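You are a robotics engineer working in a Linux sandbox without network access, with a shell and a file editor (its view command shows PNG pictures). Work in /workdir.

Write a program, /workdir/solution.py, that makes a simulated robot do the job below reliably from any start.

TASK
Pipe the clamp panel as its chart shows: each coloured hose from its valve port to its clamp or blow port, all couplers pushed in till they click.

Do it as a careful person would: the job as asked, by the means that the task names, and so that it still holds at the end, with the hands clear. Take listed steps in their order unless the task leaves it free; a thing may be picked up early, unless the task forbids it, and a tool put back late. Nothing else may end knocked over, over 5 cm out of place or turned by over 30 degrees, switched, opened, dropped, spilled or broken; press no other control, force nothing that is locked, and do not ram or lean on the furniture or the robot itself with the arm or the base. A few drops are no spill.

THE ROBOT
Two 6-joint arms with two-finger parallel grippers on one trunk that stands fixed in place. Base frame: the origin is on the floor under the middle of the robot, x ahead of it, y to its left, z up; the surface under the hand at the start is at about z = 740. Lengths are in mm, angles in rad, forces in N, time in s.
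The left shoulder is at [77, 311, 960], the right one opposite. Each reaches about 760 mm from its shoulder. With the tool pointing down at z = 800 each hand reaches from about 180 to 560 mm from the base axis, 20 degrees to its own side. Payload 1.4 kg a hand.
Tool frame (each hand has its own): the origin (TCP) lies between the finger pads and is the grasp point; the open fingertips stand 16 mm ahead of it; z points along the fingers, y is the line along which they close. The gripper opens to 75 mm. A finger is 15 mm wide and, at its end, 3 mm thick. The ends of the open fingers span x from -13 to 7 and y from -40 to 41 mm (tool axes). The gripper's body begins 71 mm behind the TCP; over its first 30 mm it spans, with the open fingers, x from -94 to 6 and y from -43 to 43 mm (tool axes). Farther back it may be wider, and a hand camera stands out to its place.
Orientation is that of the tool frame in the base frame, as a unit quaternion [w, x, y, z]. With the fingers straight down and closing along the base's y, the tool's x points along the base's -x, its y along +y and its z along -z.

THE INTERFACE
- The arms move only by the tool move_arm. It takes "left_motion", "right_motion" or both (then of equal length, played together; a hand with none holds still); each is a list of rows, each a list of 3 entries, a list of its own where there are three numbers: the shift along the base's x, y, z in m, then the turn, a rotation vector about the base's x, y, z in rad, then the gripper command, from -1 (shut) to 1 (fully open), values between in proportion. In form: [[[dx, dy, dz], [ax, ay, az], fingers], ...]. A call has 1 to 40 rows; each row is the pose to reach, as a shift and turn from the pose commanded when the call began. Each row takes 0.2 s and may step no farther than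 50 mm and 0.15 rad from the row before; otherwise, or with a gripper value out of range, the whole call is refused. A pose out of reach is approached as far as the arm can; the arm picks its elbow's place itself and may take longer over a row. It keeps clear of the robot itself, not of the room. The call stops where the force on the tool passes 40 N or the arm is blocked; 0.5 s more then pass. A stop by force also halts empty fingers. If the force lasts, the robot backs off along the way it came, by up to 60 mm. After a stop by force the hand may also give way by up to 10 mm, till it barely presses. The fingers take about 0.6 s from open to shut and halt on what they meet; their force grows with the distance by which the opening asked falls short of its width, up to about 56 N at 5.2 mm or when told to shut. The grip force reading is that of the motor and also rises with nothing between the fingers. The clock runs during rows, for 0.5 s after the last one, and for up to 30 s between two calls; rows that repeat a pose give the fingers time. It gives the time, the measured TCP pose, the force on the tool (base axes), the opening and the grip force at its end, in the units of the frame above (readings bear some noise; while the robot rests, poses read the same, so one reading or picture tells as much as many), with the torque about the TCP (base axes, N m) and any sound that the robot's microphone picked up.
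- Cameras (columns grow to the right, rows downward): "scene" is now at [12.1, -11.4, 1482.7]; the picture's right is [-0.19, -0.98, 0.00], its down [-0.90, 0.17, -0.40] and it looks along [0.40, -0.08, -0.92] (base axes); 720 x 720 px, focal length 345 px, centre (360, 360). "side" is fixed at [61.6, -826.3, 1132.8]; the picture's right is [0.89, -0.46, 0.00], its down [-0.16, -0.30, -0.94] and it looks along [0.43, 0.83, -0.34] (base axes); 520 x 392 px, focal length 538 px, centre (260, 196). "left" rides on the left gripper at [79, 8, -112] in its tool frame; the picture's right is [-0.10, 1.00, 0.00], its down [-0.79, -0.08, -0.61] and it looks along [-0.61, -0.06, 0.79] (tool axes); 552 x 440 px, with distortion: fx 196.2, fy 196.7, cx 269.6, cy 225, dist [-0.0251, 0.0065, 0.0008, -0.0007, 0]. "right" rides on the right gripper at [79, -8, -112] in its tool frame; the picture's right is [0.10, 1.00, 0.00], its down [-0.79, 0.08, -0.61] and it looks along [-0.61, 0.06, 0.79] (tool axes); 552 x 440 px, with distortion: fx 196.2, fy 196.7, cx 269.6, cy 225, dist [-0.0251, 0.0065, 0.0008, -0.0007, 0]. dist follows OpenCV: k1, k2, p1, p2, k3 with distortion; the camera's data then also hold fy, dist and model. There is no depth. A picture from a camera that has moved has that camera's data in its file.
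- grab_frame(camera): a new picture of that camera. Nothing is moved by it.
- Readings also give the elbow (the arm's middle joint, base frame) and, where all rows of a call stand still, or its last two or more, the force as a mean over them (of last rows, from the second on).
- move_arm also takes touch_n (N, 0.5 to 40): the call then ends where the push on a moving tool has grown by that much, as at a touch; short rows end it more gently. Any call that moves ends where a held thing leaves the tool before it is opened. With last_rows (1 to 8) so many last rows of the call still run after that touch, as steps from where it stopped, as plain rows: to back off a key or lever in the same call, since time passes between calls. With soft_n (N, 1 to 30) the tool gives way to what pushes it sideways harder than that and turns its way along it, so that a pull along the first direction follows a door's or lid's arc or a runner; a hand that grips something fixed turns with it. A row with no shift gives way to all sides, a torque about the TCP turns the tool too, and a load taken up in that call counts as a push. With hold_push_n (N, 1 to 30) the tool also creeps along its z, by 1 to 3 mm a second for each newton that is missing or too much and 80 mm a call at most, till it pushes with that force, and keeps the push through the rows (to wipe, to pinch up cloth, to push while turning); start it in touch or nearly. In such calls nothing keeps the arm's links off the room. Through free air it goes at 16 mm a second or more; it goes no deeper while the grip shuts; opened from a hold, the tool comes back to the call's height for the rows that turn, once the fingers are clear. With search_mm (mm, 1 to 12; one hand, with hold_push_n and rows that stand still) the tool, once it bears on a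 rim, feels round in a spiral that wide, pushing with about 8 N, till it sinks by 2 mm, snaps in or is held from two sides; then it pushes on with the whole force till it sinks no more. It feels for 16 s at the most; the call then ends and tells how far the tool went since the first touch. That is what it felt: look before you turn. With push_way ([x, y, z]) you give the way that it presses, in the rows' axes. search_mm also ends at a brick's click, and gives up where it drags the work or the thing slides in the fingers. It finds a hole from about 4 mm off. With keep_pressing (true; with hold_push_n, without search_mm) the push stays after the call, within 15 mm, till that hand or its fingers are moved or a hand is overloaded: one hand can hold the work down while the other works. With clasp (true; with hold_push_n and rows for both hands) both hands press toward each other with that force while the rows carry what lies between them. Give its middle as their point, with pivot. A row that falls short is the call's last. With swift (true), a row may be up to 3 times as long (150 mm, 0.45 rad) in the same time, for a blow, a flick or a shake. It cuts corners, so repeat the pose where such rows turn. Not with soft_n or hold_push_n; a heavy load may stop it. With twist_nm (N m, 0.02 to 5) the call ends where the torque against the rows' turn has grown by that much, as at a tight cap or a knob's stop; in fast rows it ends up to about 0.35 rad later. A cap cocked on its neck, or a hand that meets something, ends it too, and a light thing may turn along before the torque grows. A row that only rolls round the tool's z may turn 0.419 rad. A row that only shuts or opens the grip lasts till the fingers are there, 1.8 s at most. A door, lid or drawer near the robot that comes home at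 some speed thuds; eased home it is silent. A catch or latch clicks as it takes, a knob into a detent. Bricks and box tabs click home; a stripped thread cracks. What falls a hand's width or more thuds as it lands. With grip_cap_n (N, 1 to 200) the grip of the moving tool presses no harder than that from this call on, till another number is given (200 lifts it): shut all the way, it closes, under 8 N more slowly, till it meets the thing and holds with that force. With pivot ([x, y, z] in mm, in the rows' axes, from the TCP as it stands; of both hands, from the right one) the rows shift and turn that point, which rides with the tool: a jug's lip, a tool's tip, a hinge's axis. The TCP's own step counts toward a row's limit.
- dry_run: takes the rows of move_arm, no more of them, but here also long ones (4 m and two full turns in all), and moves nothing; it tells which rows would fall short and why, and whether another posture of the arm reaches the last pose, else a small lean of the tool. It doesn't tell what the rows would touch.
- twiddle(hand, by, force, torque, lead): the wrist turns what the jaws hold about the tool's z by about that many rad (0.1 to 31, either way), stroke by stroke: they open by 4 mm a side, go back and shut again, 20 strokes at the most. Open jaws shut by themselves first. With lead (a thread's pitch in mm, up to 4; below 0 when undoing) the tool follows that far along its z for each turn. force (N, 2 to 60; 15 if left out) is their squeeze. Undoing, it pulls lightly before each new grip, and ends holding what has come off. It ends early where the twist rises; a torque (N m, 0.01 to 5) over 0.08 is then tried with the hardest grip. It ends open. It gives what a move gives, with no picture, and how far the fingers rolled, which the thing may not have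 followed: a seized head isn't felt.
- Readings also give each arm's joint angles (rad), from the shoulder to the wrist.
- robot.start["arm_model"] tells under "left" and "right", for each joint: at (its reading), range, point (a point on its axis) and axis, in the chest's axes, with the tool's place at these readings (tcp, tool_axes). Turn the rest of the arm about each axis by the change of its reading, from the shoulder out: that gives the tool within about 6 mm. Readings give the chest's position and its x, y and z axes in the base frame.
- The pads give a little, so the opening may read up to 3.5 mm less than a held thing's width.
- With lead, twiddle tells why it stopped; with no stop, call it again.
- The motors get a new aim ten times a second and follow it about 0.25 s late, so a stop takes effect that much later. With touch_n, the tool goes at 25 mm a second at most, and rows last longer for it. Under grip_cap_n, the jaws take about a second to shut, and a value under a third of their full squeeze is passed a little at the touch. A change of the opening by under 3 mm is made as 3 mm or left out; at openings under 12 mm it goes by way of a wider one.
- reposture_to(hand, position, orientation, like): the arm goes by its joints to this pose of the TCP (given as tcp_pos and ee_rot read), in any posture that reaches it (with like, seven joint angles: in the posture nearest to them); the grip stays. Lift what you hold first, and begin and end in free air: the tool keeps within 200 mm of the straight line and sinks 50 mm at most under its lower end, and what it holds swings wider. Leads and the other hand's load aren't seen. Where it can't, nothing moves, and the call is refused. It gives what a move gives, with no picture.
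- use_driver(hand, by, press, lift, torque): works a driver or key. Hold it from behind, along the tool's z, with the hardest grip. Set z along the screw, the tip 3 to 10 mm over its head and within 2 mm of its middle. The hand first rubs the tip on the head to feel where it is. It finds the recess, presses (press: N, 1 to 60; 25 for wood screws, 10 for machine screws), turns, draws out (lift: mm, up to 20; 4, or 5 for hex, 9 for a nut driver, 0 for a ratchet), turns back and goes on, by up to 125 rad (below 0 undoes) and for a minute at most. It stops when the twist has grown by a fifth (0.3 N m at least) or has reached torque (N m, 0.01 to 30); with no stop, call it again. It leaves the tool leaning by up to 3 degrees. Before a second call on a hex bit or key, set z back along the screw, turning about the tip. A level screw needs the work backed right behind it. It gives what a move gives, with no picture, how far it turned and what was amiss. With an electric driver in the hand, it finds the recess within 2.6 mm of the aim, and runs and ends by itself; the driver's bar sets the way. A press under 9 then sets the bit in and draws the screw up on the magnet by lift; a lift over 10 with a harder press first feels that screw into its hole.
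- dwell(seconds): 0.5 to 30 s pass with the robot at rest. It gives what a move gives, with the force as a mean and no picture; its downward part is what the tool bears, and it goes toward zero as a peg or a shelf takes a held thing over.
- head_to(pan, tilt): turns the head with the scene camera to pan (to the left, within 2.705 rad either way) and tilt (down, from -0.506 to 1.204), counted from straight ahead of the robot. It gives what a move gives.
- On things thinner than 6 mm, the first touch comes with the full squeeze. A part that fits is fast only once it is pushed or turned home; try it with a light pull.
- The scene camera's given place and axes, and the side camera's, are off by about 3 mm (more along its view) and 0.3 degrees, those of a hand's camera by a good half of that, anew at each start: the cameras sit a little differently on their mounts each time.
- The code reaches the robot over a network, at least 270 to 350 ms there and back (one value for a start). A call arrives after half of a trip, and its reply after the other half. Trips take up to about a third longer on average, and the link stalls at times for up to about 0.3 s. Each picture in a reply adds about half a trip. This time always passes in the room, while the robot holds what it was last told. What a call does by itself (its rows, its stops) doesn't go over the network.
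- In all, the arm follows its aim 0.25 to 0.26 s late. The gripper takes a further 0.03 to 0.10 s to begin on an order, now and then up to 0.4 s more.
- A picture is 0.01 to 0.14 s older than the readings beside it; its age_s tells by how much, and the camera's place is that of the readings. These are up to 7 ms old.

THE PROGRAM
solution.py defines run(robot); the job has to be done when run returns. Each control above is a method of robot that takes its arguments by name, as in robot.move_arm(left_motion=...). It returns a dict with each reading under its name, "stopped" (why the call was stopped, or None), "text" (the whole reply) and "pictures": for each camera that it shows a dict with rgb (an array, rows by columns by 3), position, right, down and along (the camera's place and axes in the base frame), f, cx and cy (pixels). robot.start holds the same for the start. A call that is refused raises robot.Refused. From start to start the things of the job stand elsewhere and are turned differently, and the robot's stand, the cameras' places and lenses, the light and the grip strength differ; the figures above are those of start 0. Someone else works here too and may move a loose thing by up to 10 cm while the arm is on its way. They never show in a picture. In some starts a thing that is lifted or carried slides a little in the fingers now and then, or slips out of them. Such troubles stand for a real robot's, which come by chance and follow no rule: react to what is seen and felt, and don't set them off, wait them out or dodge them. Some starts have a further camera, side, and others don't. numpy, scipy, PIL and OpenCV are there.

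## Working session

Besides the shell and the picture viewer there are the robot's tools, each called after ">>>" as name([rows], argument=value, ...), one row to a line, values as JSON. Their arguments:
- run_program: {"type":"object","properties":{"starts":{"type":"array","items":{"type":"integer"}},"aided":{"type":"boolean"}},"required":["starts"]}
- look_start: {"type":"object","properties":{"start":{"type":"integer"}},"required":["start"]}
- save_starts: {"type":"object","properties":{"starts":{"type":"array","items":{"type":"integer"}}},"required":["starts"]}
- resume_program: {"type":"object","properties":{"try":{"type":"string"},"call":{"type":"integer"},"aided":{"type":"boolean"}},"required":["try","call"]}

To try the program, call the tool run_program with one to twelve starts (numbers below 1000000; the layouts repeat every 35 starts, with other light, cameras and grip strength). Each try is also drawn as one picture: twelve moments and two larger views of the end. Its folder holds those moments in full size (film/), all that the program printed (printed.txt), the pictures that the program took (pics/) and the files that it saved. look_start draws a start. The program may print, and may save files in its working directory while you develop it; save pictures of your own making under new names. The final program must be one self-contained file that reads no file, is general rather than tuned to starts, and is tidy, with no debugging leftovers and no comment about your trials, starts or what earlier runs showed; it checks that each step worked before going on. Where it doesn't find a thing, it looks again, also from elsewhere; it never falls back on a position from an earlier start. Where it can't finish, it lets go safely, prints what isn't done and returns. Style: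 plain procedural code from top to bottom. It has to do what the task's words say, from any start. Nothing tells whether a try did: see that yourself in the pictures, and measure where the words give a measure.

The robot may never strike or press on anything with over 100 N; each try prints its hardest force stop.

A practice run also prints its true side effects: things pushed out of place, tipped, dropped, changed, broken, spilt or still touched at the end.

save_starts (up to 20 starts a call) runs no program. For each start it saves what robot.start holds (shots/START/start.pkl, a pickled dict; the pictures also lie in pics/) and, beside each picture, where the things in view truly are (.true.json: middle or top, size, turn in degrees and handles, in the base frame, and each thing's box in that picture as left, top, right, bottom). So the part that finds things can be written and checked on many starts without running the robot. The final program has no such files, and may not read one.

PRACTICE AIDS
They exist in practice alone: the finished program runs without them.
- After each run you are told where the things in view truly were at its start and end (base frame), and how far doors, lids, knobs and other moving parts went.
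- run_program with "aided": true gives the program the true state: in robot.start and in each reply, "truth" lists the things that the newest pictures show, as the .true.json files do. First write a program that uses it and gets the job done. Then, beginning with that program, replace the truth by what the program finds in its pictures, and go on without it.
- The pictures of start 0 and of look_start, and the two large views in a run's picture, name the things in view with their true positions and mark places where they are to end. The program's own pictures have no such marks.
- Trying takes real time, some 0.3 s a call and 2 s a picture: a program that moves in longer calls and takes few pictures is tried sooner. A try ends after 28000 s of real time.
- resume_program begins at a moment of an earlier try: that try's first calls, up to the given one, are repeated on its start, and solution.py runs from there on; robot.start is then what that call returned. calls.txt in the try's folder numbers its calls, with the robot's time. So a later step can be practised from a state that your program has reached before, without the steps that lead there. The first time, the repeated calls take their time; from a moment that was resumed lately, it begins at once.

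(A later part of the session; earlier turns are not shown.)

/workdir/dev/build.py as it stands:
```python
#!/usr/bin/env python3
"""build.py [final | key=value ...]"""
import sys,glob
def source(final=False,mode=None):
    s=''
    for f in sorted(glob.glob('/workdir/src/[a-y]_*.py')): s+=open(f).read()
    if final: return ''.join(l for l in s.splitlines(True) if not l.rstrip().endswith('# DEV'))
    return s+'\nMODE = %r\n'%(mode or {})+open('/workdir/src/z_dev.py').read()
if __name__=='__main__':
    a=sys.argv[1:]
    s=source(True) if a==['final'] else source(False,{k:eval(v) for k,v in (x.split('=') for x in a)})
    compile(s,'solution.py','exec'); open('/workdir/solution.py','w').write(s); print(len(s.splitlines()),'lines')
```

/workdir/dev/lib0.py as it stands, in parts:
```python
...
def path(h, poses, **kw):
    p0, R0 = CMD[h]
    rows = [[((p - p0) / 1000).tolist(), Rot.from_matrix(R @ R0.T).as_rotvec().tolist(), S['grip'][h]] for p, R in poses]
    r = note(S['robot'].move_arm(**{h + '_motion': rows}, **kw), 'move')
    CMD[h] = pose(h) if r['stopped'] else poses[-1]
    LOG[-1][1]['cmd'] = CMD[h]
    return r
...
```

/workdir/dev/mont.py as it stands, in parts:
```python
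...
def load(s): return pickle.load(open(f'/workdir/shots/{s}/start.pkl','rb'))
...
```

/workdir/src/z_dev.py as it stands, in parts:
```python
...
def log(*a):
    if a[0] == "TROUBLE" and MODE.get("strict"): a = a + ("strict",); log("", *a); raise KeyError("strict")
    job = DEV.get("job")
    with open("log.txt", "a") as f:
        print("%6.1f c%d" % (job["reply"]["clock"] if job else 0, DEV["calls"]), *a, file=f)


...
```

View /workdir/runs/061_start0/film.png

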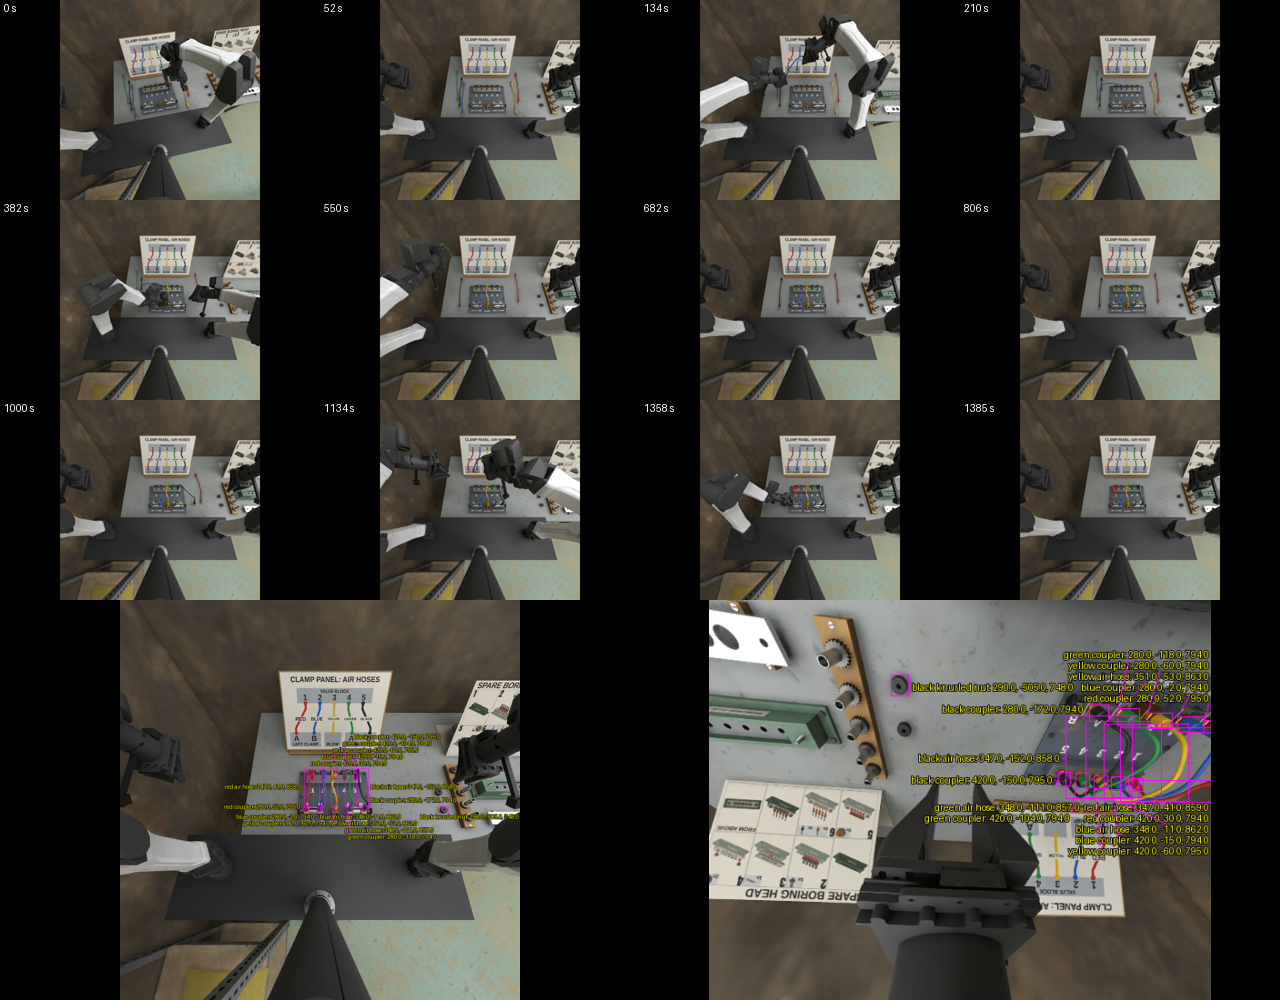

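```bash
cd /workdir; cat > dev/sm.py <<'E'
#!/usr/bin/env python3
"""sm.py RUN : one line per plug with tries and notable things"""
import sys,glob,re
for d in sorted(glob.glob('/workdir/runs/%03d_*'%int(sys.argv[1]))):
    out=[];cur=None
    for l in open(d+'/log.txt'):
        w=l.split()
        if len(w)<3: continue
        if w[2]=='STEP': cur=dict(n=w[3][:3]+w[4],ho=0,held=0,push=0,sw=0,t=[],f=0,hang=0,uns=0,err=None); out.append(cur)
        if not cur: continue
        if w[2]=='hand_over': cur['ho']+=1
        if w[2]=='push_home': cur['push']+=1
        if w[2]=='push': cur['f']=int(w[3][1:-1])
        if w[2]=='grip' and w[3]=='hose': cur['sw']+=1
        if w[2]=='case' and w[3]=='held':
            cur['held']+=1
            if cur['push']==0 and 'ERR [' in l:
                e=[float(x) for x in re.findall(r'-?\d+\.?\d*',l.split('ERR')[1])]; cur['err']=((e[0]**2+e[1]**2)**.5,(e[3]**2+e[4]**2)**.5)
        if w[2]=='TROUBLE': cur['t'].append(w[1]+' '+' '.join(w[3:])[:60])
    print(d.split('_')[-1],' '.join(c['n']+(':h%d'%c['ho'] if c['ho'] else '')+(':s%d'%c['sw'] if c['sw'] else '')+(':m%d'%c['held'] if c['held']>3 else '')+(':P%d'%c['push'] if c['push']>1 else '')+(':F%d'%c['f'] if c['f']>25 else '')+(':e%.0f/%.0f'%c['err'] if c['err'] and (c['err'][0]>2.5 or c['err'][1]>5) else '')+(str(c['t']) if c['t'] else '') for c in out))
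E
python3 dev/sm.py 61
```

```text
start0 blu0:h1 yel0 yel1 blu1 gre0:h1 gre1:s1 bla0:h1 bla1:s1 red0:h1 red1:s1
start2 blu0:h1 yel0 yel1 blu1 gre0:h1 gre1:s1 bla0:h1 bla1:s1 red0:h1 red1:s2
start3 blu0:h1 yel0 yel1 blu1 gre0:h1 gre1:s1 bla0:h1 bla1:s1 red0:h1 red1:s1
start4 blu0:h1 yel0 yel1 blu1 gre0:h1 gre1:s1 bla0:h1 bla1:s1 red0:h1 red1:s1
start5 blu0:h1 yel0 yel1 blu1 gre0:h1 gre1:s1 bla0:h1 bla1:s1 red0:h1 red1:s1
start7 blu0:h1:m4 yel0 yel1 blu1['c202 stopped in row 6 (left hand): the held thing left the tool; '] blu1 gre0:h1 gre1:s1 bla0:h1:m4 bla1:s1 red0:h1 red1:s1
```

```bash
cd /workdir; python3 dev/build.py final && grep -n "DEV\|log(\|peek\|case(" solution.py; python3 -m pyflakes solution.py 2>&1 | head; python3 - <<'E'
import ast,re
s=open('/workdir/solution.py').read(); t=ast.parse(s)
names=[n.name for n in t.body if isinstance(n,ast.FunctionDef)]
for n in t.body:
    if isinstance(n,ast.Assign):
        for x in ast.walk(n.targets[0]):
            if isinstance(x,ast.Name): names.append(x.id)
print([n for n in names if len(re.findall(r'\b%s\b'%n,s))<2])
import builtins
g={}; exec(s,g)
used={x.id for x in ast.walk(t) if isinstance(x,ast.Name) and isinstance(x.ctx,ast.Load)}
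st={x.id for x in ast.walk(t) if isinstance(x,ast.Name) and not isinstance(x.ctx,ast.Load)}|{a.arg for a in ast.walk(t) if isinstance(a,ast.arg)}|{n.name for n in ast.walk(t) if isinstance(n,(ast.FunctionDef,ast.ExceptHandler))}
print(used-st-set(g)-set(dir(builtins)))
print(max(len(l) for l in s.splitlines()))
E
```

```text
1687 lines
python3.13: No module named pyflakes
[]
set()
157
```

>>> run_program(starts=[9,10,11,14])

```text
start 9: the program ran to its end; ended at 1357 s after 577 calls; force stops 0; side effects: none; picture: runs/062_start9/film.png
truly, at the start (base frame, mm): red air hose middle [431.0, -286.0, 745.0]; red coupler middle [570.0, -271.0, 748.0], turned -86.0 degrees; red coupler middle [291.0, -292.0, 748.0], turned -86.0 degrees; blue air hose middle [381.0, 191.0, 745.0]; blue coupler middle [521.0, 199.0, 748.0], turned -85.0 degrees; blue coupler middle [242.0, 175.0, 748.0], turned -85.0 degrees; yellow air hose middle [337.0, -210.0, 745.0]; yellow coupler middle [474.0, -235.0, 748.0], turned -102.0 degrees; yellow coupler middle [201.0, -177.0, 748.0], turned -102.0 degrees; green air hose middle [481.0, 292.0, 745.0]; green coupler middle [621.0, 285.0, 748.0], turned -90.0 degrees; green coupler middle [341.0, 293.0, 748.0], turned -91.0 degrees; black air hose middle [404.0, 270.0, 746.0]; black coupler middle [538.0, 310.0, 748.0], turned -70.0 degrees; black coupler middle [270.0, 229.0, 748.0], turned -76.0 degrees
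truly, at the end (base frame, mm): red air hose middle [346.0, 83.0, 859.0]; red coupler middle [420.0, 80.0, 794.0], turned -71.0 degrees; red coupler middle [280.0, 102.0, 794.0], turned 145.0 degrees; blue air hose middle [347.0, 38.0, 862.0]; blue coupler middle [420.0, 35.0, 794.0], turned -137.0 degrees; blue coupler middle [280.0, 48.0, 794.0], turned 144.0 degrees; yellow air hose middle [351.0, -3.0, 863.0]; yellow coupler middle [280.0, -10.0, 794.0], turned 8.0 degrees; yellow coupler middle [420.0, -10.0, 794.0], turned 21.0 degrees; green air hose middle [347.0, -51.0, 858.0]; green coupler middle [420.0, -55.0, 794.0], turned -79.0 degrees; green coupler middle [280.0, -68.0, 794.0], turned 7.0 degrees; black air hose middle [346.0, -100.0, 858.0]; black coupler middle [420.0, -100.0, 794.0], turned -92.0 degrees; black coupler middle [280.0, -122.0, 794.0], turned 26.0 degrees; black knurled nut middle [290.0, -455.0, 748.0], turned -90.0 degrees
All five hoses are fitted and have clicked in.

start 10: the program ran to its end; ended at 1290 s after 552 calls; force stops 0; side effects: none; picture: runs/062_start10/film.png
truly, at the start (base frame, mm): red air hose middle [390.0, -255.0, 745.0]; red coupler middle [529.0, -266.0, 748.0], turned -96.0 degrees; red coupler middle [251.0, -237.0, 748.0], turned -96.0 degrees; blue air hose middle [344.0, 232.0, 745.0]; blue coupler middle [484.0, 218.0, 748.0], turned -94.0 degrees; blue coupler middle [204.0, 238.0, 748.0], turned -94.0 degrees; yellow air hose middle [343.0, -168.0, 745.0]; yellow coupler middle [483.0, -166.0, 748.0], turned -91.0 degrees; yellow coupler middle [203.0, -162.0, 748.0], turned -91.0 degrees; green air hose middle [402.0, 353.0, 745.0]; green coupler middle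 [542.0, 352.0, 748.0], turned -89.0 degrees; green coupler middle [262.0, 346.0, 748.0], turned -89.0 degrees; black air hose middle [344.0, 316.0, 745.0]; black coupler middle [483.0, 329.0, 748.0], turned -83.0 degrees; black coupler middle [205.0, 296.0, 748.0], turned -83.0 degrees; black knurled nut middle [290.0, -405.0, 748.0], turned -90.0 degrees
truly, at the end (base frame, mm): red air hose middle [348.0, 142.0, 859.0]; red coupler middle [420.0, 130.0, 794.0], turned -65.0 degrees; red coupler middle [280.0, 152.0, 794.0], turned 79.0 degrees; blue air hose middle [345.0, 86.0, 861.0]; blue coupler middle [420.0, 85.0, 795.0], turned -131.0 degrees; blue coupler middle [280.0, 98.0, 794.0], turned 121.0 degrees; yellow air hose middle [351.0, 46.0, 862.0]; yellow coupler middle [280.0, 40.0, 794.0], turned 8.0 degrees; yellow coupler middle [420.0, 40.0, 794.0], turned 21.0 degrees; green air hose middle [347.0, -2.0, 858.0]; green coupler middle [420.0, -5.0, 794.0], turned -75.0 degrees; green coupler middle [280.0, -18.0, 794.0], turned 4.0 degrees; black air hose middle [347.0, -51.0, 858.0]; black coupler middle [420.0, -50.0, 794.0], turned -61.0 degrees; black coupler middle [280.0, -72.0, 795.0], turned -11.0 degrees; geared spindle middle [306.0, -485.0, 780.0], turned -90.0 degrees
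All five hoses are fitted and have clicked in.

start 11: the program ran to its end; ended at 3089 s after 1223 calls; force stops 34, the hardest at 88 N; side effects: air hose black is still touched; picture: runs/062_start11/film.png
truly, at the start (base frame, mm): red air hose middle [472.0, -328.0, 745.0]; red coupler middle [612.0, -321.0, 748.0], turned -85.0 degrees; red coupler middle [333.0, -313.0, 748.0], turned -97.0 degrees; blue air hose middle [385.0, 114.0, 748.0]; blue coupler middle [516.0, 67.0, 748.0], turned -110.0 degrees; blue coupler middle [249.0, 145.0, 748.0], turned -102.0 degrees; yellow air hose middle [376.0, -294.0, 745.0]; yellow coupler middle [516.0, -290.0, 748.0], turned -88.0 degrees; yellow coupler middle [237.0, -277.0, 748.0], turned -98.0 degrees; green air hose middle [422.0, 278.0, 745.0]; green coupler middle [561.0, 271.0, 748.0], turned -91.0 degrees; green coupler middle [281.0, 278.0, 748.0], turned -91.0 degrees; black air hose middle [376.0, 184.0, 745.0]; black coupler middle [515.0, 166.0, 748.0], turned -96.0 degrees; black coupler middle [236.0, 194.0, 748.0], turned -96.0 degrees; geared spindle middle [252.0, -585.0, 780.0], turned -90.0 degrees
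truly, at the end (base frame, mm): red air hose middle [440.0, -262.0, 745.0]; red coupler middle [569.0, -316.0, 748.0], turned -118.0 degrees; red coupler middle [307.0, -219.0, 748.0], turned -102.0 degrees; blue air hose middle [348.0, -12.0, 862.0]; blue coupler middle [420.0, -15.0, 795.0], turned -133.0 degrees; blue coupler middle [280.0, -2.0, 794.0], turned 137.0 degrees; yellow air hose middle [351.0, -53.0, 863.0]; yellow coupler middle [280.0, -60.0, 794.0], turned 19.0 degrees; yellow coupler middle [420.0, -60.0, 795.0], turned 22.0 degrees; green air hose middle [347.0, -101.0, 858.0]; green coupler middle [420.0, -104.0, 794.0], turned -88.0 degrees; green coupler middle [280.0, -118.0, 794.0], turned 20.0 degrees; black air hose middle [213.0, -231.0, 829.0]; black coupler middle [157.0, -275.0, 747.0], turned 45.0 degrees; black coupler middle [280.0, -172.0, 795.0], turned -128.0 degrees; black knurled nut middle [290.0, -506.0, 748.0], turned -91.0 degrees
green hose: stopped in row 8 (right hand): the force on the tool passed its limit at 56 N (the readings are from after the stop); the commanded pose is now the measured one
black hose: the right hand can't get at the black coupler
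black hose: the right hand can't get at the black coupler
black hose: the right hand can't get at the black coupler
black hose: stopped in row 9 (right hand): the force on the tool passed its limit at 74 N (the readings are from after the stop); the commanded pose is now the measured one
black hose: a pose was out of reach
black hose: a pose was out of reach
black hose: a pose was out of reach
black hose: a pose was out of reach
red hose: the red hose's hanging end isn't in sight
red hose: the red hose's hanging end isn't in sight
red hose: the red hose's hanging end isn't in sight
red hose: the red hose's hanging end isn't in sight
red hose: the red hose's hanging end isn't in sight
red hose: the red hose's hanging end isn't in sight
red hose: the red hose's hanging end isn't in sight
red hose: the red hose's hanging end isn't in sight
black hose: the right hand has missed the black coupler
black hose: no free black coupler is in sight
black hose: the right hand can't get at the black coupler
black hose: the right hand can't get at the black coupler
black hose: the right hand can't get at the black coupler
black hose: no free black coupler is in sight
black hose: no free black coupler is in sight
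black hose: the right hand can't get at the black coupler
red hose: the left hand can't get at the red coupler
red hose: the left hand can't get at the red coupler
red hose: the left hand can't get at the red coupler
red hose: the left hand can't get at the red coupler
red hose: the left hand can't get at the red coupler
red hose: the left hand can't get at the red coupler
red hose: the left hand can't get at the red coupler
red hose: the left hand can't get at the red coupler
Not done: couplers still to plug: 2 red, 1 black.

start 14: the program ran to its end; ended at 1374 s after 598 calls; force stops 0; side effects: none; picture: runs/062_start14/film.png
truly, at the start (base frame, mm): red air hose middle [364.0, -342.0, 745.0]; red coupler middle [500.0, -307.0, 748.0], turned -77.0 degrees; red coupler middle [227.0, -368.0, 748.0], turned -77.0 degrees; blue air hose middle [337.0, 133.0, 745.0]; blue coupler middle [477.0, 145.0, 748.0], turned -83.0 degrees; blue coupler middle [199.0, 112.0, 748.0], turned -83.0 degrees; yellow air hose middle [392.0, -256.0, 745.0]; yellow coupler middle [527.0, -220.0, 748.0], turned -77.0 degrees; yellow coupler middle [254.0, -284.0, 748.0], turned -77.0 degrees; green air hose middle [476.0, 229.0, 745.0]; green coupler middle [615.0, 209.0, 748.0], turned -97.0 degrees; green coupler middle [337.0, 242.0, 748.0], turned -97.0 degrees; black air hose middle [341.0, 221.0, 745.0]; black coupler middle [480.0, 208.0, 748.0], turned -94.0 degrees; black coupler middle [201.0, 226.0, 748.0], turned -94.0 degrees
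truly, at the end (base frame, mm): red air hose middle [344.0, 33.0, 859.0]; red coupler middle [420.0, 30.0, 794.0], turned -95.0 degrees; red coupler middle [280.0, 52.0, 794.0], turned 156.0 degrees; blue air hose middle [348.0, -10.0, 863.0]; blue coupler middle [420.0, -15.0, 794.0], turned -147.0 degrees; blue coupler middle [280.0, -2.0, 794.0], turned 139.0 degrees; yellow air hose middle [352.0, -52.0, 863.0]; yellow coupler middle [280.0, -60.0, 795.0], turned 3.0 degrees; yellow coupler middle [420.0, -60.0, 794.0], turned 18.0 degrees; green air hose middle [346.0, -101.0, 858.0]; green coupler middle [420.0, -104.0, 794.0], turned -84.0 degrees; green coupler middle [280.0, -118.0, 794.0], turned 14.0 degrees; black air hose middle [348.0, -151.0, 858.0]; black coupler middle [420.0, -150.0, 794.0], turned -93.0 degrees; black coupler middle [280.0, -172.0, 794.0], turned 18.0 degrees; black knurled nut middle [290.0, -505.0, 748.0], turned -90.0 degrees
All five hoses are fitted and have clicked in.
```

View /workdir/runs/062_start11/film.png

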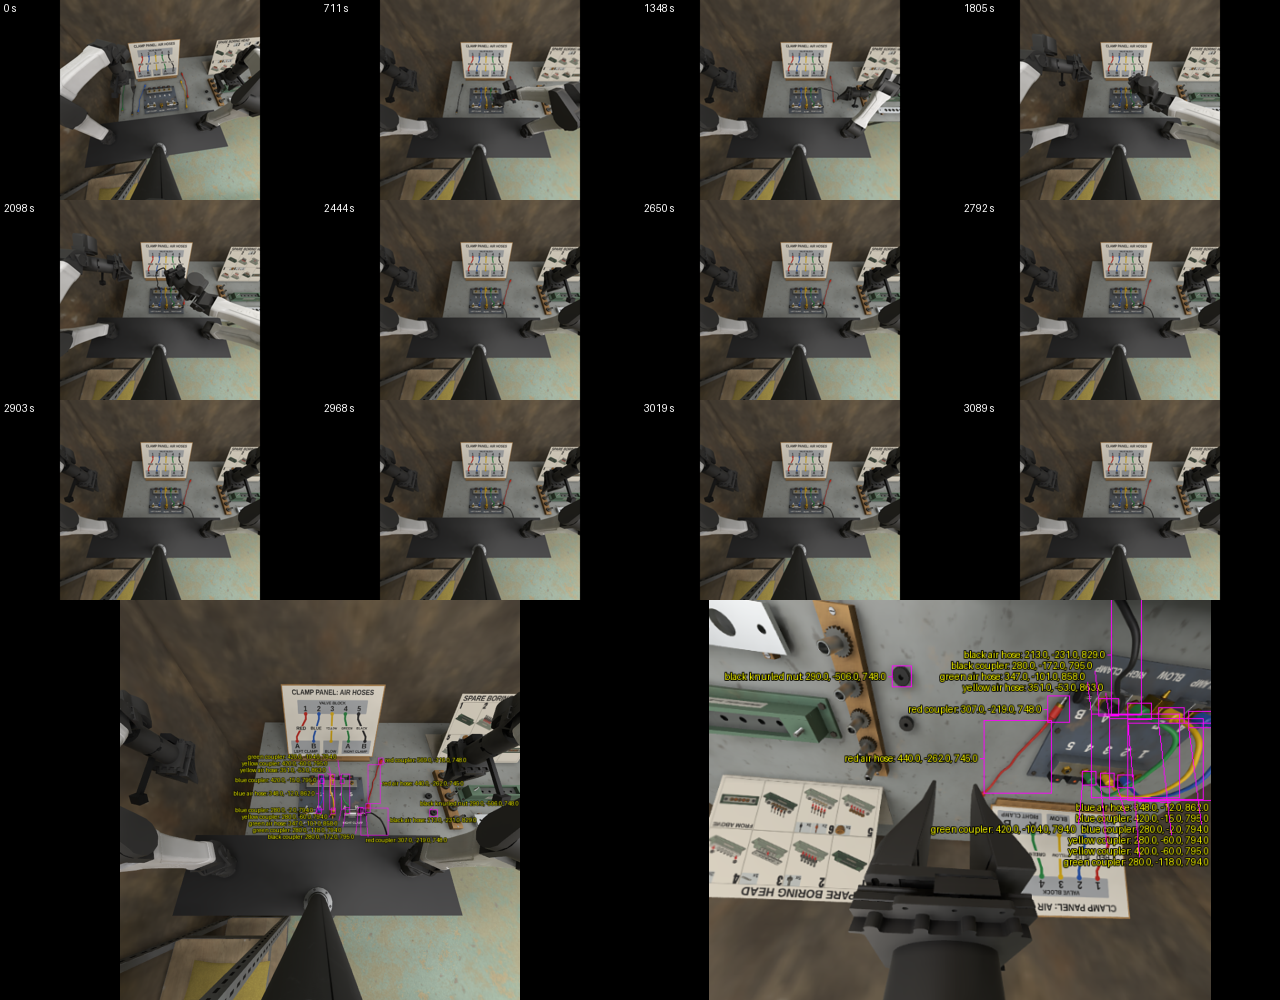

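```bash
cd /workdir/runs/062_start11; ls; ls pics | wc -l; ls pics | head -5; head -5 calls.txt | cut -c1-200; grep -n -i "stop\|force" calls.txt | cut -c1-140 | head -50; cat ../../dev/ds.py ../../dev/rl.py
```

```text
calls.txt
film
film.png
pics
printed.txt
solution.py
668
000_left.json
000_left.png
000_right.json
000_right.png
000_scene.json
1 2.8 s move_arm
2 4.2 s head_to
3 4.6 s grab_frame
4 9.1 s move_arm
5 9.5 s grab_frame
from rl import *
import rl
RUNS=['29','30.30','30.8','30.6','30.31','31.65','31.43','31.41','32']
def cases(kind,colour=None,runs=None):
    return [(r,c) for r in runs or RUNS for c in dev(r)['cases'] if c['kind']==kind and (colour is None or c['colour']==colour) and c['true'] is not None]
def crop(v,p,half=45,size=200,gamma=.75,marks=()):
    c=project(v,p); s=v['matrix'][0,0]/max(to_local(v['pose'],p)[2],20)*half
    M=np.array([[size/2/s,0,size/2-c[0]*size/2/s],[0,size/2/s,size/2-c[1]*size/2/s]])
    im=cv2.warpAffine((255*(v['rgb']/255)**gamma).astype(np.uint8),M,(size,size),flags=cv2.INTER_CUBIC)
    for P,col in marks:
        for q in project(v,np.atleast_2d(P)): cv2.circle(im,tuple(int(x) for x in np.clip(M@np.r_[q,1],-999,999)),1,col,-1)
    return im
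if __name__=='__main__':
    kind=sys.argv[1]; ims=[]
    L=cases(kind,sys.argv[2] if sys.argv[2]!='all' else None); n=int(sys.argv[3])
    for r,c in L[::max(1,len(L)//n)][:n]:
        for k in c['views']:
            v=getview(r,k); im=crop(v,to_base(c['true'],20*UP),marks=[(c['true'][0],(255,0,255))])
            cv2.putText(im,'%s %d %s'%(r,k,v['camera'][0]),(2,12),0,.4,(255,255,0),1); ims.append(im)
    show(ims,int(sys.argv[4]))
def outline(v,g):
    a=unit(g[3:]); s=unit(np.cross(a,v['pose'][0]-g[:3])); f=np.cross(s,a); P=[]
    for z,r in ((0,0),(3,3.7),(9,3.7),(13.5,7.8),(18.6,7.8),(28,7.8),(38,7.8),(46,4),(56,3)):
        P+=[g[:3]+(z-MIDDLE)*a+k*r*s for k in(-1,1)]
    P+=[g[:3]+(z-MIDDLE)*a+7.8*f for z in(13.5,18.6)]
    return np.array(P)
import sys,time,glob,pickle,json,os
from build import source
from mv import tile,rundir,ids
exec(compile(source(False,{}).split('\nMODE =')[0],'src','exec'))
np.set_printoptions(precision=1,suppress=True,linewidth=220)
def log(*a): print(*a)
def peek(job): pass
_C={}
def dev(run):
    if run not in _C: _C[run]=pickle.load(open(rundir(run)+'/dev.pkl','rb'))
    return _C[run]
def getview(run,n):
    m=dev(run)['views'][n-1]; f=sorted([g for g in glob.glob(rundir(run)+'/pics/*.png') if '/000_' not in g],key=lambda g:int(os.path.basename(g).split('_')[0]))[n-1-len(dev(run)['views'])][:-4]; assert f.endswith(m['camera'])
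    pic=json.load(open(f+'.json')); pic['rgb']=cv2.imread(f+'.png')[:,:,::-1]
    v=make_view(pic); v.update(m); return v
def show(ims,cols): cv2.imwrite('/workdir/view/a.png',tile([np.clip(i,0,255).astype(np.uint8) for i in ims],cols)[:,:,::-1])
if __name__=='__main__':
    a=sys.argv; ims=[]
    for n in ids(a[2]):
        v=getview(a[1],n); im=(255*(v['rgb']/255)**.75).astype(np.uint8)
        if im.shape[0]==720: im=cv2.resize(im[215:465,203:517],(552,440),interpolation=cv2.INTER_CUBIC)
        z=float(a[4]) if len(a)>4 else 1; im=cv2.resize(im,None,fx=z,fy=z,interpolation=cv2.INTER_AREA if z<1 else cv2.INTER_CUBIC)
        cv2.putText(im,'%d %s'%(n,v['camera']),(4,16),0,0.55,(255,255,0),1,cv2.LINE_AA); ims.append(im)
    show(ims,int(a[3]))
def case(*a): pass
```

```bash
cd /workdir; python3 dev/build.py peek=0 && tail -3 solution.py
```

```text
1882 lines
    DEV["state"] = {k: v for k, v in job.items() if k not in ("robot", "reply")}
    pickle.dump(DEV, open("dev.pkl", "wb"))
    print("plugged", job["plugged"], "clock", job["reply"]["clock"])
```

>>> run_program(starts=[11,46,15,16,17,18], aided=true)

```text
start 11: the program ran to its end; ended at 1400 s after 572 calls; force stops 0; side effects: none; picture: runs/063_start11/film.png
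truly, at the start (base frame, mm): red air hose middle [472.0, -328.0, 745.0]; red coupler middle [612.0, -321.0, 748.0], turned -85.0 degrees; red coupler middle [333.0, -313.0, 748.0], turned -97.0 degrees; blue air hose middle [385.0, 114.0, 748.0]; blue coupler middle [516.0, 67.0, 748.0], turned -110.0 degrees; blue coupler middle [249.0, 145.0, 748.0], turned -102.0 degrees; yellow air hose middle [376.0, -294.0, 745.0]; yellow coupler middle [516.0, -290.0, 748.0], turned -88.0 degrees; yellow coupler middle [237.0, -277.0, 748.0], turned -98.0 degrees; green air hose middle [422.0, 278.0, 745.0]; green coupler middle [561.0, 271.0, 748.0], turned -91.0 degrees; green coupler middle [281.0, 278.0, 748.0], turned -91.0 degrees; black air hose middle [376.0, 184.0, 745.0]; black coupler middle [515.0, 166.0, 748.0], turned -96.0 degrees; black coupler middle [236.0, 194.0, 748.0], turned -96.0 degrees; geared spindle middle [252.0, -585.0, 780.0], turned -90.0 degrees
truly, at the end (base frame, mm): red air hose middle [347.0, 41.0, 859.0]; red coupler middle [420.0, 30.0, 794.0], turned -85.0 degrees; red coupler middle [280.0, 52.0, 794.0], turned 83.0 degrees; blue air hose middle [347.0, -12.0, 862.0]; blue coupler middle [420.0, -15.0, 794.0], turned -136.0 degrees; blue coupler middle [280.0, -2.0, 795.0], turned 139.0 degrees; yellow air hose middle [352.0, -53.0, 863.0]; yellow coupler middle [280.0, -60.0, 794.0], turned 11.0 degrees; yellow coupler middle [420.0, -60.0, 794.0], turned 21.0 degrees; green air hose middle [346.0, -101.0, 858.0]; green coupler middle [420.0, -104.0, 794.0], turned -85.0 degrees; green coupler middle [280.0, -118.0, 794.0], turned 25.0 degrees; black air hose middle [349.0, -160.0, 858.0]; black coupler middle [420.0, -149.0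, 795.0], turned -98.0 degrees; black coupler middle [280.0, -172.0, 794.0], turned 61.0 degrees; black knurled nut middle [290.0, -505.0, 748.0], turned -90.0 degrees
All five hoses are fitted and have clicked in.
plugged {'red': 2, 'blue': 2, 'yellow': 2, 'green': 2, 'black': 2} clock 1399.5

start 46: the program ran to its end; ended at 1440 s after 600 calls; force stops 0; side effects: none; picture: runs/063_start46/film.png
truly, at the start (base frame, mm): red air hose middle [472.0, -328.0, 745.0]; red coupler middle [611.0, -321.0, 748.0], turned -85.0 degrees; red coupler middle [333.0, -313.0, 748.0], turned -97.0 degrees; blue air hose middle [385.0, 114.0, 748.0]; blue coupler middle [516.0, 67.0, 748.0], turned -110.0 degrees; blue coupler middle [249.0, 145.0, 748.0], turned -102.0 degrees; yellow air hose middle [376.0, -294.0, 745.0]; yellow coupler middle [516.0, -290.0, 748.0], turned -88.0 degrees; yellow coupler middle [237.0, -277.0, 748.0], turned -98.0 degrees; green air hose middle [422.0, 278.0, 745.0]; green coupler middle [561.0, 270.0, 748.0], turned -91.0 degrees; green coupler middle [282.0, 278.0, 748.0], turned -92.0 degrees; black air hose middle [376.0, 184.0, 745.0]; black coupler middle [515.0, 165.0, 748.0], turned -96.0 degrees; black coupler middle [236.0, 194.0, 748.0], turned -96.0 degrees; black knurled nut middle [290.0, -505.0, 748.0], turned -90.0 degrees
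truly, at the end (base frame, mm): red air hose middle [346.0, 34.0, 859.0]; red coupler middle [420.0, 30.0, 795.0], turned -84.0 degrees; red coupler middle [280.0, 52.0, 794.0], turned 130.0 degrees; blue air hose middle [348.0, -11.0, 862.0]; blue coupler middle [420.0, -15.0, 794.0], turned -145.0 degrees; blue coupler middle [280.0, -2.0, 794.0], turned 143.0 degrees; yellow air hose middle [351.0, -54.0, 862.0]; yellow coupler middle [280.0, -60.0, 794.0], turned 10.0 degrees; yellow coupler middle [420.0, -60.0, 794.0], turned 22.0 degrees; green air hose middle [345.0, -101.0, 859.0]; green coupler middle [420.0, -105.0, 794.0], turned -92.0 degrees; green coupler middle [280.0, -118.0, 795.0], turned 29.0 degrees; black air hose middle [347.0, -150.0, 858.0]; black coupler middle [420.0, -150.0, 794.0], turned -94.0 degrees; black coupler middle [280.0, -172.0, 794.0], turned 19.0 degrees; black knurled nut middle [290.0, -505.0, 748.0], turned -90.0 degrees
black hose: stopped in row 7 (left hand): the held thing left the tool; the commanded pose is now the measured one
All five hoses are fitted and have clicked in.
plugged {'red': 2, 'blue': 2, 'yellow': 2, 'green': 2, 'black': 2} clock 1439.8

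start 15: the program ran to its end; ended at 1438 s after 613 calls; force stops 0; side effects: none; picture: runs/063_start15/film.png
truly, at the start (base frame, mm): red air hose middle [396.0, -300.0, 745.0]; red coupler middle [536.0, -294.0, 748.0], turned -89.0 degrees; red coupler middle [256.0, -297.0, 748.0], turned -89.0 degrees; blue air hose middle [387.0, 177.0, 745.0]; blue coupler middle [527.0, 165.0, 748.0], turned -93.0 degrees; blue coupler middle [247.0, 182.0, 748.0], turned -93.0 degrees; yellow air hose middle [425.0, -226.0, 745.0]; yellow coupler middle [565.0, -240.0, 748.0], turned -97.0 degrees; yellow coupler middle [287.0, -204.0, 748.0], turned -97.0 degrees; green air hose middle [463.0, 303.0, 745.0]; green coupler middle [601.0, 327.0, 748.0], turned -79.0 degrees; green coupler middle [326.0, 272.0, 748.0], turned -79.0 degrees; black air hose middle [398.0, 240.0, 745.0]; black coupler middle [537.0, 226.0, 748.0], turned -94.0 degrees; black coupler middle [258.0, 247.0, 748.0], turned -94.0 degrees; black knurled nut middle [290.0, -455.0, 748.0], turned -90.0 degrees
truly, at the end (base frame, mm): red air hose middle [350.0, 91.0, 858.0]; red coupler middle [420.0, 80.0, 795.0], turned -72.0 degrees; red coupler middle [280.0, 102.0, 795.0], turned 84.0 degrees; blue air hose middle [348.0, 40.0, 862.0]; blue coupler middle [420.0, 35.0, 794.0], turned -142.0 degrees; blue coupler middle [280.0, 48.0, 794.0], turned 145.0 degrees; yellow air hose middle [352.0, -3.0, 863.0]; yellow coupler middle [280.0, -10.0, 794.0], turned 11.0 degrees; yellow coupler middle [420.0, -10.0, 794.0], turned 22.0 degrees; green air hose middle [346.0, -51.0, 858.0]; green coupler middle [420.0, -55.0, 794.0], turned -84.0 degrees; green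 coupler middle [280.0, -68.0, 794.0], turned 22.0 degrees; black air hose middle [348.0, -101.0, 858.0]; black coupler middle [420.0, -100.0, 794.0], turned -81.0 degrees; black coupler middle [280.0, -122.0, 795.0], turned 17.0 degrees; black knurled nut middle [290.0, -455.0, 748.0], turned -90.0 degrees
All five hoses are fitted and have clicked in.
plugged {'red': 2, 'blue': 2, 'yellow': 2, 'green': 2, 'black': 2} clock 1438.1

start 16: the program ran to its end; ended at 1510 s after 642 calls; force stops 5, the hardest at 56 N; side effects: none; picture: runs/063_start16/film.png
truly, at the start (base frame, mm): red air hose middle [421.0, -233.0, 745.0]; red coupler middle [560.0, -210.0, 748.0], turned -82.0 degrees; red coupler middle [282.0, -247.0, 748.0], turned -82.0 degrees; blue air hose middle [363.0, 240.0, 745.0]; blue coupler middle [503.0, 254.0, 748.0], turned -83.0 degrees; blue coupler middle [225.0, 219.0, 748.0], turned -83.0 degrees; yellow air hose middle [368.0, -150.0, 745.0]; yellow coupler middle [508.0, -150.0, 748.0], turned -92.0 degrees; yellow coupler middle [229.0, -142.0, 748.0], turned -92.0 degrees; green air hose middle [508.0, 354.0, 745.0]; green coupler middle [647.0, 332.0, 748.0], turned -97.0 degrees; green coupler middle [369.0, 368.0, 748.0], turned -97.0 degrees; black air hose middle [365.0, 318.0, 745.0]; black coupler middle [505.0, 322.0, 748.0], turned -87.0 degrees; black coupler middle [225.0, 305.0, 748.0], turned -87.0 degrees; black knurled nut middle [290.0, -405.0, 748.0], turned -90.0 degrees
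truly, at the end (base frame, mm): red air hose middle [345.0, 138.0, 856.0]; red coupler middle [420.0, 130.0, 794.0], turned -65.0 degrees; red coupler middle [280.0, 152.0, 794.0], turned 81.0 degrees; blue air hose middle [345.0, 87.0, 861.0]; blue coupler middle [420.0, 85.0, 794.0], turned -143.0 degrees; blue coupler middle [280.0, 98.0, 794.0], turned 132.0 degrees; yellow air hose middle [351.0, 45.0, 862.0]; yellow coupler middle [280.0, 40.0, 794.0], turned 1.0 degrees; yellow coupler middle [420.0, 40.0, 794.0], turned 22.0 degrees; green air hose middle [345.0, -1.0, 859.0]; green coupler middle [420.0, -5.0, 794.0], turned -70.0 degrees; green coupler middle [280.0, -18.0, 794.0], turned 22.0 degrees; black air hose middle [346.0, -51.0, 858.0]; black coupler middle [420.0, -50.0, 794.0], turned -70.0 degrees; black coupler middle [280.0, -72.0, 794.0], turned 11.0 degrees; geared spindle middle [306.0, -485.0, 780.0], turned -90.0 degrees
yellow hose: a pose was out of reach
green hose: the green coupler isn't where it was seen
red hose: stopped in row 6 (left hand): the force on the tool passed its limit at 51 N (the readings are from after the stop); the commanded pose is now the measured one
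red hose: stopped in row 4 (left hand): the force on the tool passed its limit at 48 N (the readings are from after the stop); the commanded pose is now the measured one
All five hoses are fitted and have clicked in.
plugged {'red': 2, 'blue': 2, 'yellow': 2, 'green': 2, 'black': 2} clock 1509.6

start 17: the program ran to its end; ended at 1359 s after 570 calls; force stops 0; side effects: none; picture: runs/063_start17/film.png
truly, at the start (base frame, mm): red air hose middle [367.0, -243.0, 745.0]; red coupler middle [506.0, -257.0, 748.0], turned -97.0 degrees; red coupler middle [228.0, -221.0, 748.0], turned -97.0 degrees; blue air hose middle [437.0, 270.0, 745.0]; blue coupler middle [578.0, 272.0, 748.0], turned -88.0 degrees; blue coupler middle [298.0, 260.0, 748.0], turned -88.0 degrees; yellow air hose middle [450.0, -176.0, 745.0]; yellow coupler middle [589.0, -192.0, 748.0], turned -98.0 degrees; yellow coupler middle [312.0, -152.0, 748.0], turned -98.0 degrees; green air hose middle [402.0, 358.0, 745.0]; green coupler middle [541.0, 340.0, 748.0], turned -96.0 degrees; green coupler middle [262.0, 368.0, 748.0], turned -96.0 degrees; black air hose middle [337.0, 325.0, 745.0]; black coupler middle [475.0, 299.0, 748.0], turned -99.0 degrees; black coupler middle [199.0, 342.0, 748.0], turned -99.0 degrees
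truly, at the end (base frame, mm): red air hose middle [348.0, 144.0, 859.0]; red coupler middle [420.0, 130.0, 795.0], turned -70.0 degrees; red coupler middle [280.0, 152.0, 794.0], turned 85.0 degrees; blue air hose middle [346.0, 87.0, 861.0]; blue coupler middle [420.0, 85.0, 794.0], turned -132.0 degrees; blue coupler middle [280.0, 98.0, 794.0], turned 123.0 degrees; yellow air hose middle [352.0, 46.0, 863.0]; yellow coupler middle [280.0, 40.0, 794.0], turned -1.0 degrees; yellow coupler middle [420.0, 40.0, 794.0], turned 25.0 degrees; green air hose middle [349.0, -3.0, 858.0]; green coupler middle [420.0, -5.0, 794.0], turned -67.0 degrees; green coupler middle [280.0, -18.0, 794.0], turned -2.0 degrees; black air hose middle [346.0, -51.0, 858.0]; black coupler middle [420.0, -50.0, 794.0], turned -69.0 degrees; black coupler middle [280.0, -72.0, 794.0], turned 1.0 degrees; geared spindle middle [306.0, -485.0, 780.0], turned -90.0 degrees
All five hoses are fitted and have clicked in.
plugged {'red': 2, 'blue': 2, 'yellow': 2, 'green': 2, 'black': 2} clock 1358.4

start 18: the program ran to its end; ended at 1349 s after 567 calls; force stops 0; side effects: none; picture: runs/063_start18/film.png
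truly, at the start (base frame, mm): red air hose middle [423.0, -340.0, 745.0]; red coupler middle [562.0, -321.0, 748.0], turned -84.0 degrees; red coupler middle [283.0, -350.0, 748.0], turned -84.0 degrees; blue air hose middle [381.0, 103.0, 748.0]; blue coupler middle [516.0, 68.0, 748.0], turned -105.0 degrees; blue coupler middle [243.0, 120.0, 748.0], turned -96.0 degrees; yellow air hose middle [377.0, -252.0, 745.0]; yellow coupler middle [514.0, -222.0, 748.0], turned -79.0 degrees; yellow coupler middle [239.0, -274.0, 748.0], turned -79.0 degrees; green air hose middle [371.0, 260.0, 745.0]; green coupler middle [511.0, 260.0, 748.0], turned -89.0 degrees; green coupler middle [231.0, 253.0, 748.0], turned -89.0 degrees; black air hose middle [460.0, 181.0, 745.0]; black coupler middle [599.0, 167.0, 748.0], turned -94.0 degrees; black coupler middle [320.0, 186.0, 748.0], turned -94.0 degrees; black knurled nut middle [290.0, -505.0, 748.0], turned -90.0 degrees
truly, at the end (base frame, mm): red air hose middle [346.0, 40.0, 859.0]; red coupler middle [420.0, 30.0, 794.0], turned -91.0 degrees; red coupler middle [280.0, 52.0, 794.0], turned 88.0 degrees; blue air hose middle [348.0, -11.0, 863.0]; blue coupler middle [420.0, -15.0, 795.0], turned -144.0 degrees; blue coupler middle [280.0, -2.0, 794.0], turned 144.0 degrees; yellow air hose middle [352.0, -53.0, 862.0]; yellow coupler middle [280.0, -60.0, 794.0], turned 6.0 degrees; yellow coupler middle [420.0, -60.0, 794.0], turned 21.0 degrees; green air hose middle [345.0, -101.0, 857.0]; green coupler middle [420.0, -104.0, 794.0], turned -90.0 degrees; green coupler middle [280.0, -118.0, 794.0], turned 35.0 degrees; black air hose middle [350.0, -163.0, 859.0]; black coupler middle [420.0,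 -149.0, 795.0], turned -87.0 degrees; black coupler middle [280.0, -172.0, 795.0], turned 79.0 degrees; black knurled nut middle [290.0, -505.0, 748.0], turned -90.0 degrees
All five hoses are fitted and have clicked in.
plugged {'red': 2, 'blue': 2, 'yellow': 2, 'green': 2, 'black': 2} clock 1348.9
```

```bash
cd /workdir; python3 dev/sm.py 63; dev/lt 63.16 9
```

```text
start11 blu0:h1 yel0 yel1 blu1 gre0:h1 gre1:s1 bla0:h1 bla1:s1 red0:h1:m4 red1:s1
start15 blu0:h1 yel0 yel1 blu1 gre0:h1 gre1:s1 bla0:h1 bla1:s1 red0:h1:P3:e2/5 red1:s1
start16 blu0:h1 yel0['c126 a pose was out of reach'] yel1 blu1 gre0["c218 the green coupler isn't where it was seen"] gre0:h1 gre1:s1 bla0:h1 bla1:s1 red0:h1 red1:s1:P2:F28:e3/5['c583 stopped in row 6 (left hand): the force on the tool passed i'] red1['c587 stopped in row 4 (left hand): the force on the tool passed i'] red1
start17 blu0:h1 yel0 yel1 blu1 gre0:h1 gre1:s1 bla0:h1 bla1:s1:m4 red0:h1 red1:s1
start18 blu0:h1 yel0 yel1 blu1 gre0:h1 gre1:s1 bla0:h1 bla1:s1 red0:h1:m4 red1:s1
start46 blu0:h1 yel0 yel1 blu1 gre0:h1 gre1:s1 bla0['c343 stopped in row 7 (left hand): the held thing left the tool; '] bla0:h1 bla1:s1 red0:h1 red1:s1
c100 hold_up right yellow
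c106 hanging yellow [128 15 -96] [66 120 74]
c106 case hang [32 33 34] 0 moved [124. 15. 36.1][-11 1] ERR [0.9 -1.1 1. ][2 0]
c107 first [110. 116.1 117.9] 0.0 1.1
c110 plug right yellow
c113 case held [35 36] [41 22] 1 1 moved [0.2 0.9 -1.8][0 0] ERR [-0.5 -0.2 0. ][0 -2]
c116 case held [37 38] [41 24] 1 1 moved [0.2 0.3 -0.1][0 0] ERR [-0.3 -0.1 -0.6][0 -1]
c123 push 14 0 reached 14.0 [-3. -3.2] true [0 0 -14] 1 F [-0.1 0.5 15.6]
c126 text ['left hand out of reach approached as far as the arm can: row 6 row 6: the arm would meet the other arm; short by 40.0 mm and 0.0
c126 TROUBLE a pose was out of reach
--
c202 push 18 0 reached 11.9 [-1.9 3.3] true [0 0 -14] 1 F [-0.1 -5.1 13.1]
c208 STEP green 0 [317 290 8] [-10 1 0] [-1 330 8] [10 -1 0]
c209 found green [15 322 17] [94]
c211 found green [18 326 9] [79 127]
c213 found green [18 329 4] [74 121 111]
c215 found green [18 329 3] [75 122 111 0] [212 301 16] [1 0 0 68]
c216 found red [211 -250 6] [89 0 0 44] [-71 -285 12] [115 0 0 7]
c216 found black [156 285 5] [87 101 90 29] [-125 268 3] [76 94 93 0] [-61 154 6] [25 35 32 48]
c218 case free [63] [-27] moved [-0. 0. -0][0 0] ERR [-51.9 43.3 -48.2][41 -33]
c218 TROUBLE the green coupler isn't where it was seen
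--
c566 push 18 0 reached 6.0 [0.2 0.3] true [-0 -1 -9] 5 F [-2.3 -2.1 16.6]
c567 push 21 0 reached 5.8 [0. 0.9] true [-0 -1 -9] 5 F [-2.4 -2.5 24.1]
c568 push 25 0 reached 5.2 [-0.6 0.9] true [-0 -1 -9] 5 F [1.1 -1.1 22.6]
c569 push 28 0 reached 5.0 [-1.1 1.6] true [-0 -1 -9] 5 F [-0.5 -1.4 25.8]
c577 push 14 0 reached 7.5 [0.7 -0.5] true [0 1 -10] 4 F [-2.7 -3.3 13.7]
c578 push 18 0 reached 7.5 [0.6 0.1] true [0 1 -10] 4 F [-0.1 -3.9 23.1]
c579 push 21 0 reached 7.1 [0.6 0.1] true [0 1 -10] 4 F [0.9 -1.6 23.7]
c580 push 25 0 reached 7.4 [0.7 0.8] true [0 1 -11] 4 F [-1.3 -5.8 30.4]
c581 push 28 0 reached 7.3 [0.5 1.4] true [0 1 -11] 4 F [0.1 -2.1 32.6]
c583 TROUBLE row 6 left hand: the force on the tool passed its limit at 51 N 
--
c586 STEP red 1 [70 90 34] [0 -0 10] [-69 112 38] [-1 0 10]
c586 inhand at step left [-69. 116. 40] tilt me 3 true 4 turn None centre [2.6 0.2 -1.4] gap 14.6 F [0.5 -5.5 -5.0]
c586 second -94.0 [0.2]
c587 TROUBLE row 4 left hand: the force on the tool passed its limit at 48 N 
--
```

```bash
cd /workdir/runs/062_start11; python3 - <<'E'
import glob,json,os
calls=[l.split() for l in open('calls.txt')]
g=[c for c in calls if c[3]=='grab_frame']
P=sorted([p for p in glob.glob('pics/*.json') if '/000_' not in p],key=lambda g:int(os.path.basename(g).split('_')[0]))
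print(len(g),len(P),json.load(open(P[5])).keys())
for c,p in zip(g,P[-len(g):]):
    if 640<float(c[1])<1950: print(c[0],c[1],os.path.basename(p)[:-5],[round(x) for x in json.load(open(p))['position']] if 'scene' not in p else '',end=' | ')
E
```

```text
330 330 dict_keys(['position', 'right', 'down', 'along', 'f', 'cx', 'cy', 'fy', 'dist', 'model', 'age_s'])
273 665.7 312_scene  | 275 669.8 314_right [341, -238, 1060] | 277 674.1 316_scene  | 279 678.9 318_right [358, -418, 1092] | 282 688.4 321_right [365, -406, 880] | 284 692.4 323_right [217, -381, 872] | 293 716.0 333_right [278, -263, 853] | 294 716.7 334_left [116, 80, 918] | 297 721.0 337_right [279, -263, 847] | 298 721.7 338_left [116, 80, 918] | 300 724.7 340_right [279, -264, 838] | 301 725.4 341_left [116, 80, 918] | 334 793.9 376_right [288, -264, 843] | 335 794.6 377_left [103, 77, 930] | 338 799.6 380_right [288, -265, 821] | 339 800.5 381_left [103, 77, 930] | 343 807.2 385_right [290, -265, 834] | 344 808.1 386_left [103, 77, 930] | 379 881.4 423_scene  | 381 886.1 425_left [344, 290, 1097] | 384 896.1 428_left [223, 293, 886] | 386 900.7 430_left [259, 202, 948] | 395 924.8 439_scene  | 396 925.5 440_left [227, 103, 1113] | 397 926.1 441_right [286, -312, 1082] | 399 931.3 443_right [406, -188, 1071] | 401 935.1 445_right [451, -230, 999] | 416 972.0 460_scene  | 417 972.6 461_left [295, 293, 1089] | 418 973.3 462_right [232, -120, 1093] | 424 998.4 468_right [424, -303, 816] | 425 999.2 469_left [560, 52, 962] | 430 1007.3 474_right [429, -298, 812] | 431 1008.1 475_left [560, 52, 962] | 445 1040.5 490_scene  | 447 1044.7 492_right [338, -238, 1054] | 449 1048.3 494_right [269, -220, 1028] | 457 1077.7 502_scene  | 459 1081.8 504_right [338, -238, 1056] | 461 1086.2 506_scene  | 463 1091.0 508_right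 [335, -420, 1091] | 467 1099.7 512_scene  | 469 1103.8 514_right [338, -239, 1056] | 471 1108.4 516_scene  | 473 1113.0 518_right [344, -415, 1101] | 477 1121.8 522_scene  | 479 1125.8 524_right [338, -240, 1055] | 481 1130.2 526_scene  | 483 1134.8 528_right [355, -421, 1084] | 487 1143.5 532_scene  | 489 1147.8 534_right [337, -239, 1055] | 491 1152.2 536_scene  | 493 1156.8 538_right [339, -423, 1099] | 496 1165.8 541_right [246, -411, 868] | 498 1170.8 543_right [206, -267, 909] | 508 1200.6 553_right [227, -301, 770] | 509 1201.3 554_left [134, 30, 938] | 514 1216.1 560_right [227, -301, 762] | 515 1216.8 561_left [134, 30, 938] | 585 1403.8 633_scene  | 586 1404.5 634_left [296, 294, 1089] | 587 1405.4 635_right [227, -146, 981] | 590 1411.3 638_scene  | 591 1411.9 639_left [389, 339, 1035] | 592 1412.7 640_right [227, -146, 981] | 595 1419.1 643_scene  | 596 1419.7 644_left [214, 333, 1103] | 597 1420.4 645_right [227, -146, 981] | 604 1439.6 652_scene  | 605 1440.2 653_left [296, 294, 1089] | 606 1440.9 654_right [224, -147, 982] | 609 1446.8 657_scene  | 610 1447.4 658_left [390, 338, 1038] | 611 1448.2 659_right [224, -147, 982] | 614 1454.5 662_scene  | 615 1455.1 663_left [214, 332, 1104] | 616 1455.9 664_right [224, -147, 982] | 633 1528.5 681_scene  | 634 1529.2 682_left [296, 295, 1088] | 635 1529.9 683_right [224, -148, 985] | 638 1535.7 686_scene  | 639 1536.3 687_left [389, 338, 1036] | 640 1537.0 688_right [224, -148, 985] | 643 1543.2 691_scene  | 644 1543.8 692_left [216, 332, 1104] | 645 1544.5 693_right [224, -148, 985] | 662 1618.4 710_scene  | 663 1619.0 711_left [299, 295, 1087] | 664 1619.7 712_right [224, -146, 985] | 667 1625.8 715_scene  | 668 1626.5 716_left [392, 338, 1035] | 669 1627.2 717_right [224, -146, 985] | 672 1633.5 720_scene  |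 673 1634.1 721_left [216, 332, 1102] | 674 1634.9 722_right [224, -146, 985] | 693 1712.2 741_scene  | 694 1712.8 742_left [300, 294, 1087] | 695 1713.5 743_right [224, -146, 985] | 698 1719.2 746_scene  | 699 1719.8 747_left [394, 338, 1034] | 700 1720.5 748_right [224, -146, 985] | 703 1726.8 751_scene  | 704 1727.5 752_left [218, 334, 1101] | 705 1728.2 753_right [224, -146, 985] | 724 1804.9 772_scene  | 725 1805.5 773_left [301, 294, 1087] | 726 1806.2 774_right [226, -144, 986] | 729 1812.0 777_scene  | 730 1812.6 778_left [394, 336, 1034] | 731 1813.3 779_right [226, -144, 986] | 734 1819.5 782_scene  | 735 1820.1 783_left [218, 333, 1102] | 736 1820.8 784_right [226, -144, 986] | 755 1897.1 803_scene  | 756 1897.7 804_left [302, 292, 1088] | 757 1898.4 805_right [224, -145, 987] | 760 1904.2 808_scene  | 761 1904.8 809_left [395, 335, 1035] | 762 1905.7 810_right [224, -145, 987] | 765 1911.8 813_scene  | 766 1912.4 814_left [222, 332, 1102] | 767 1913.2 815_right [224, -145, 987] | 
```

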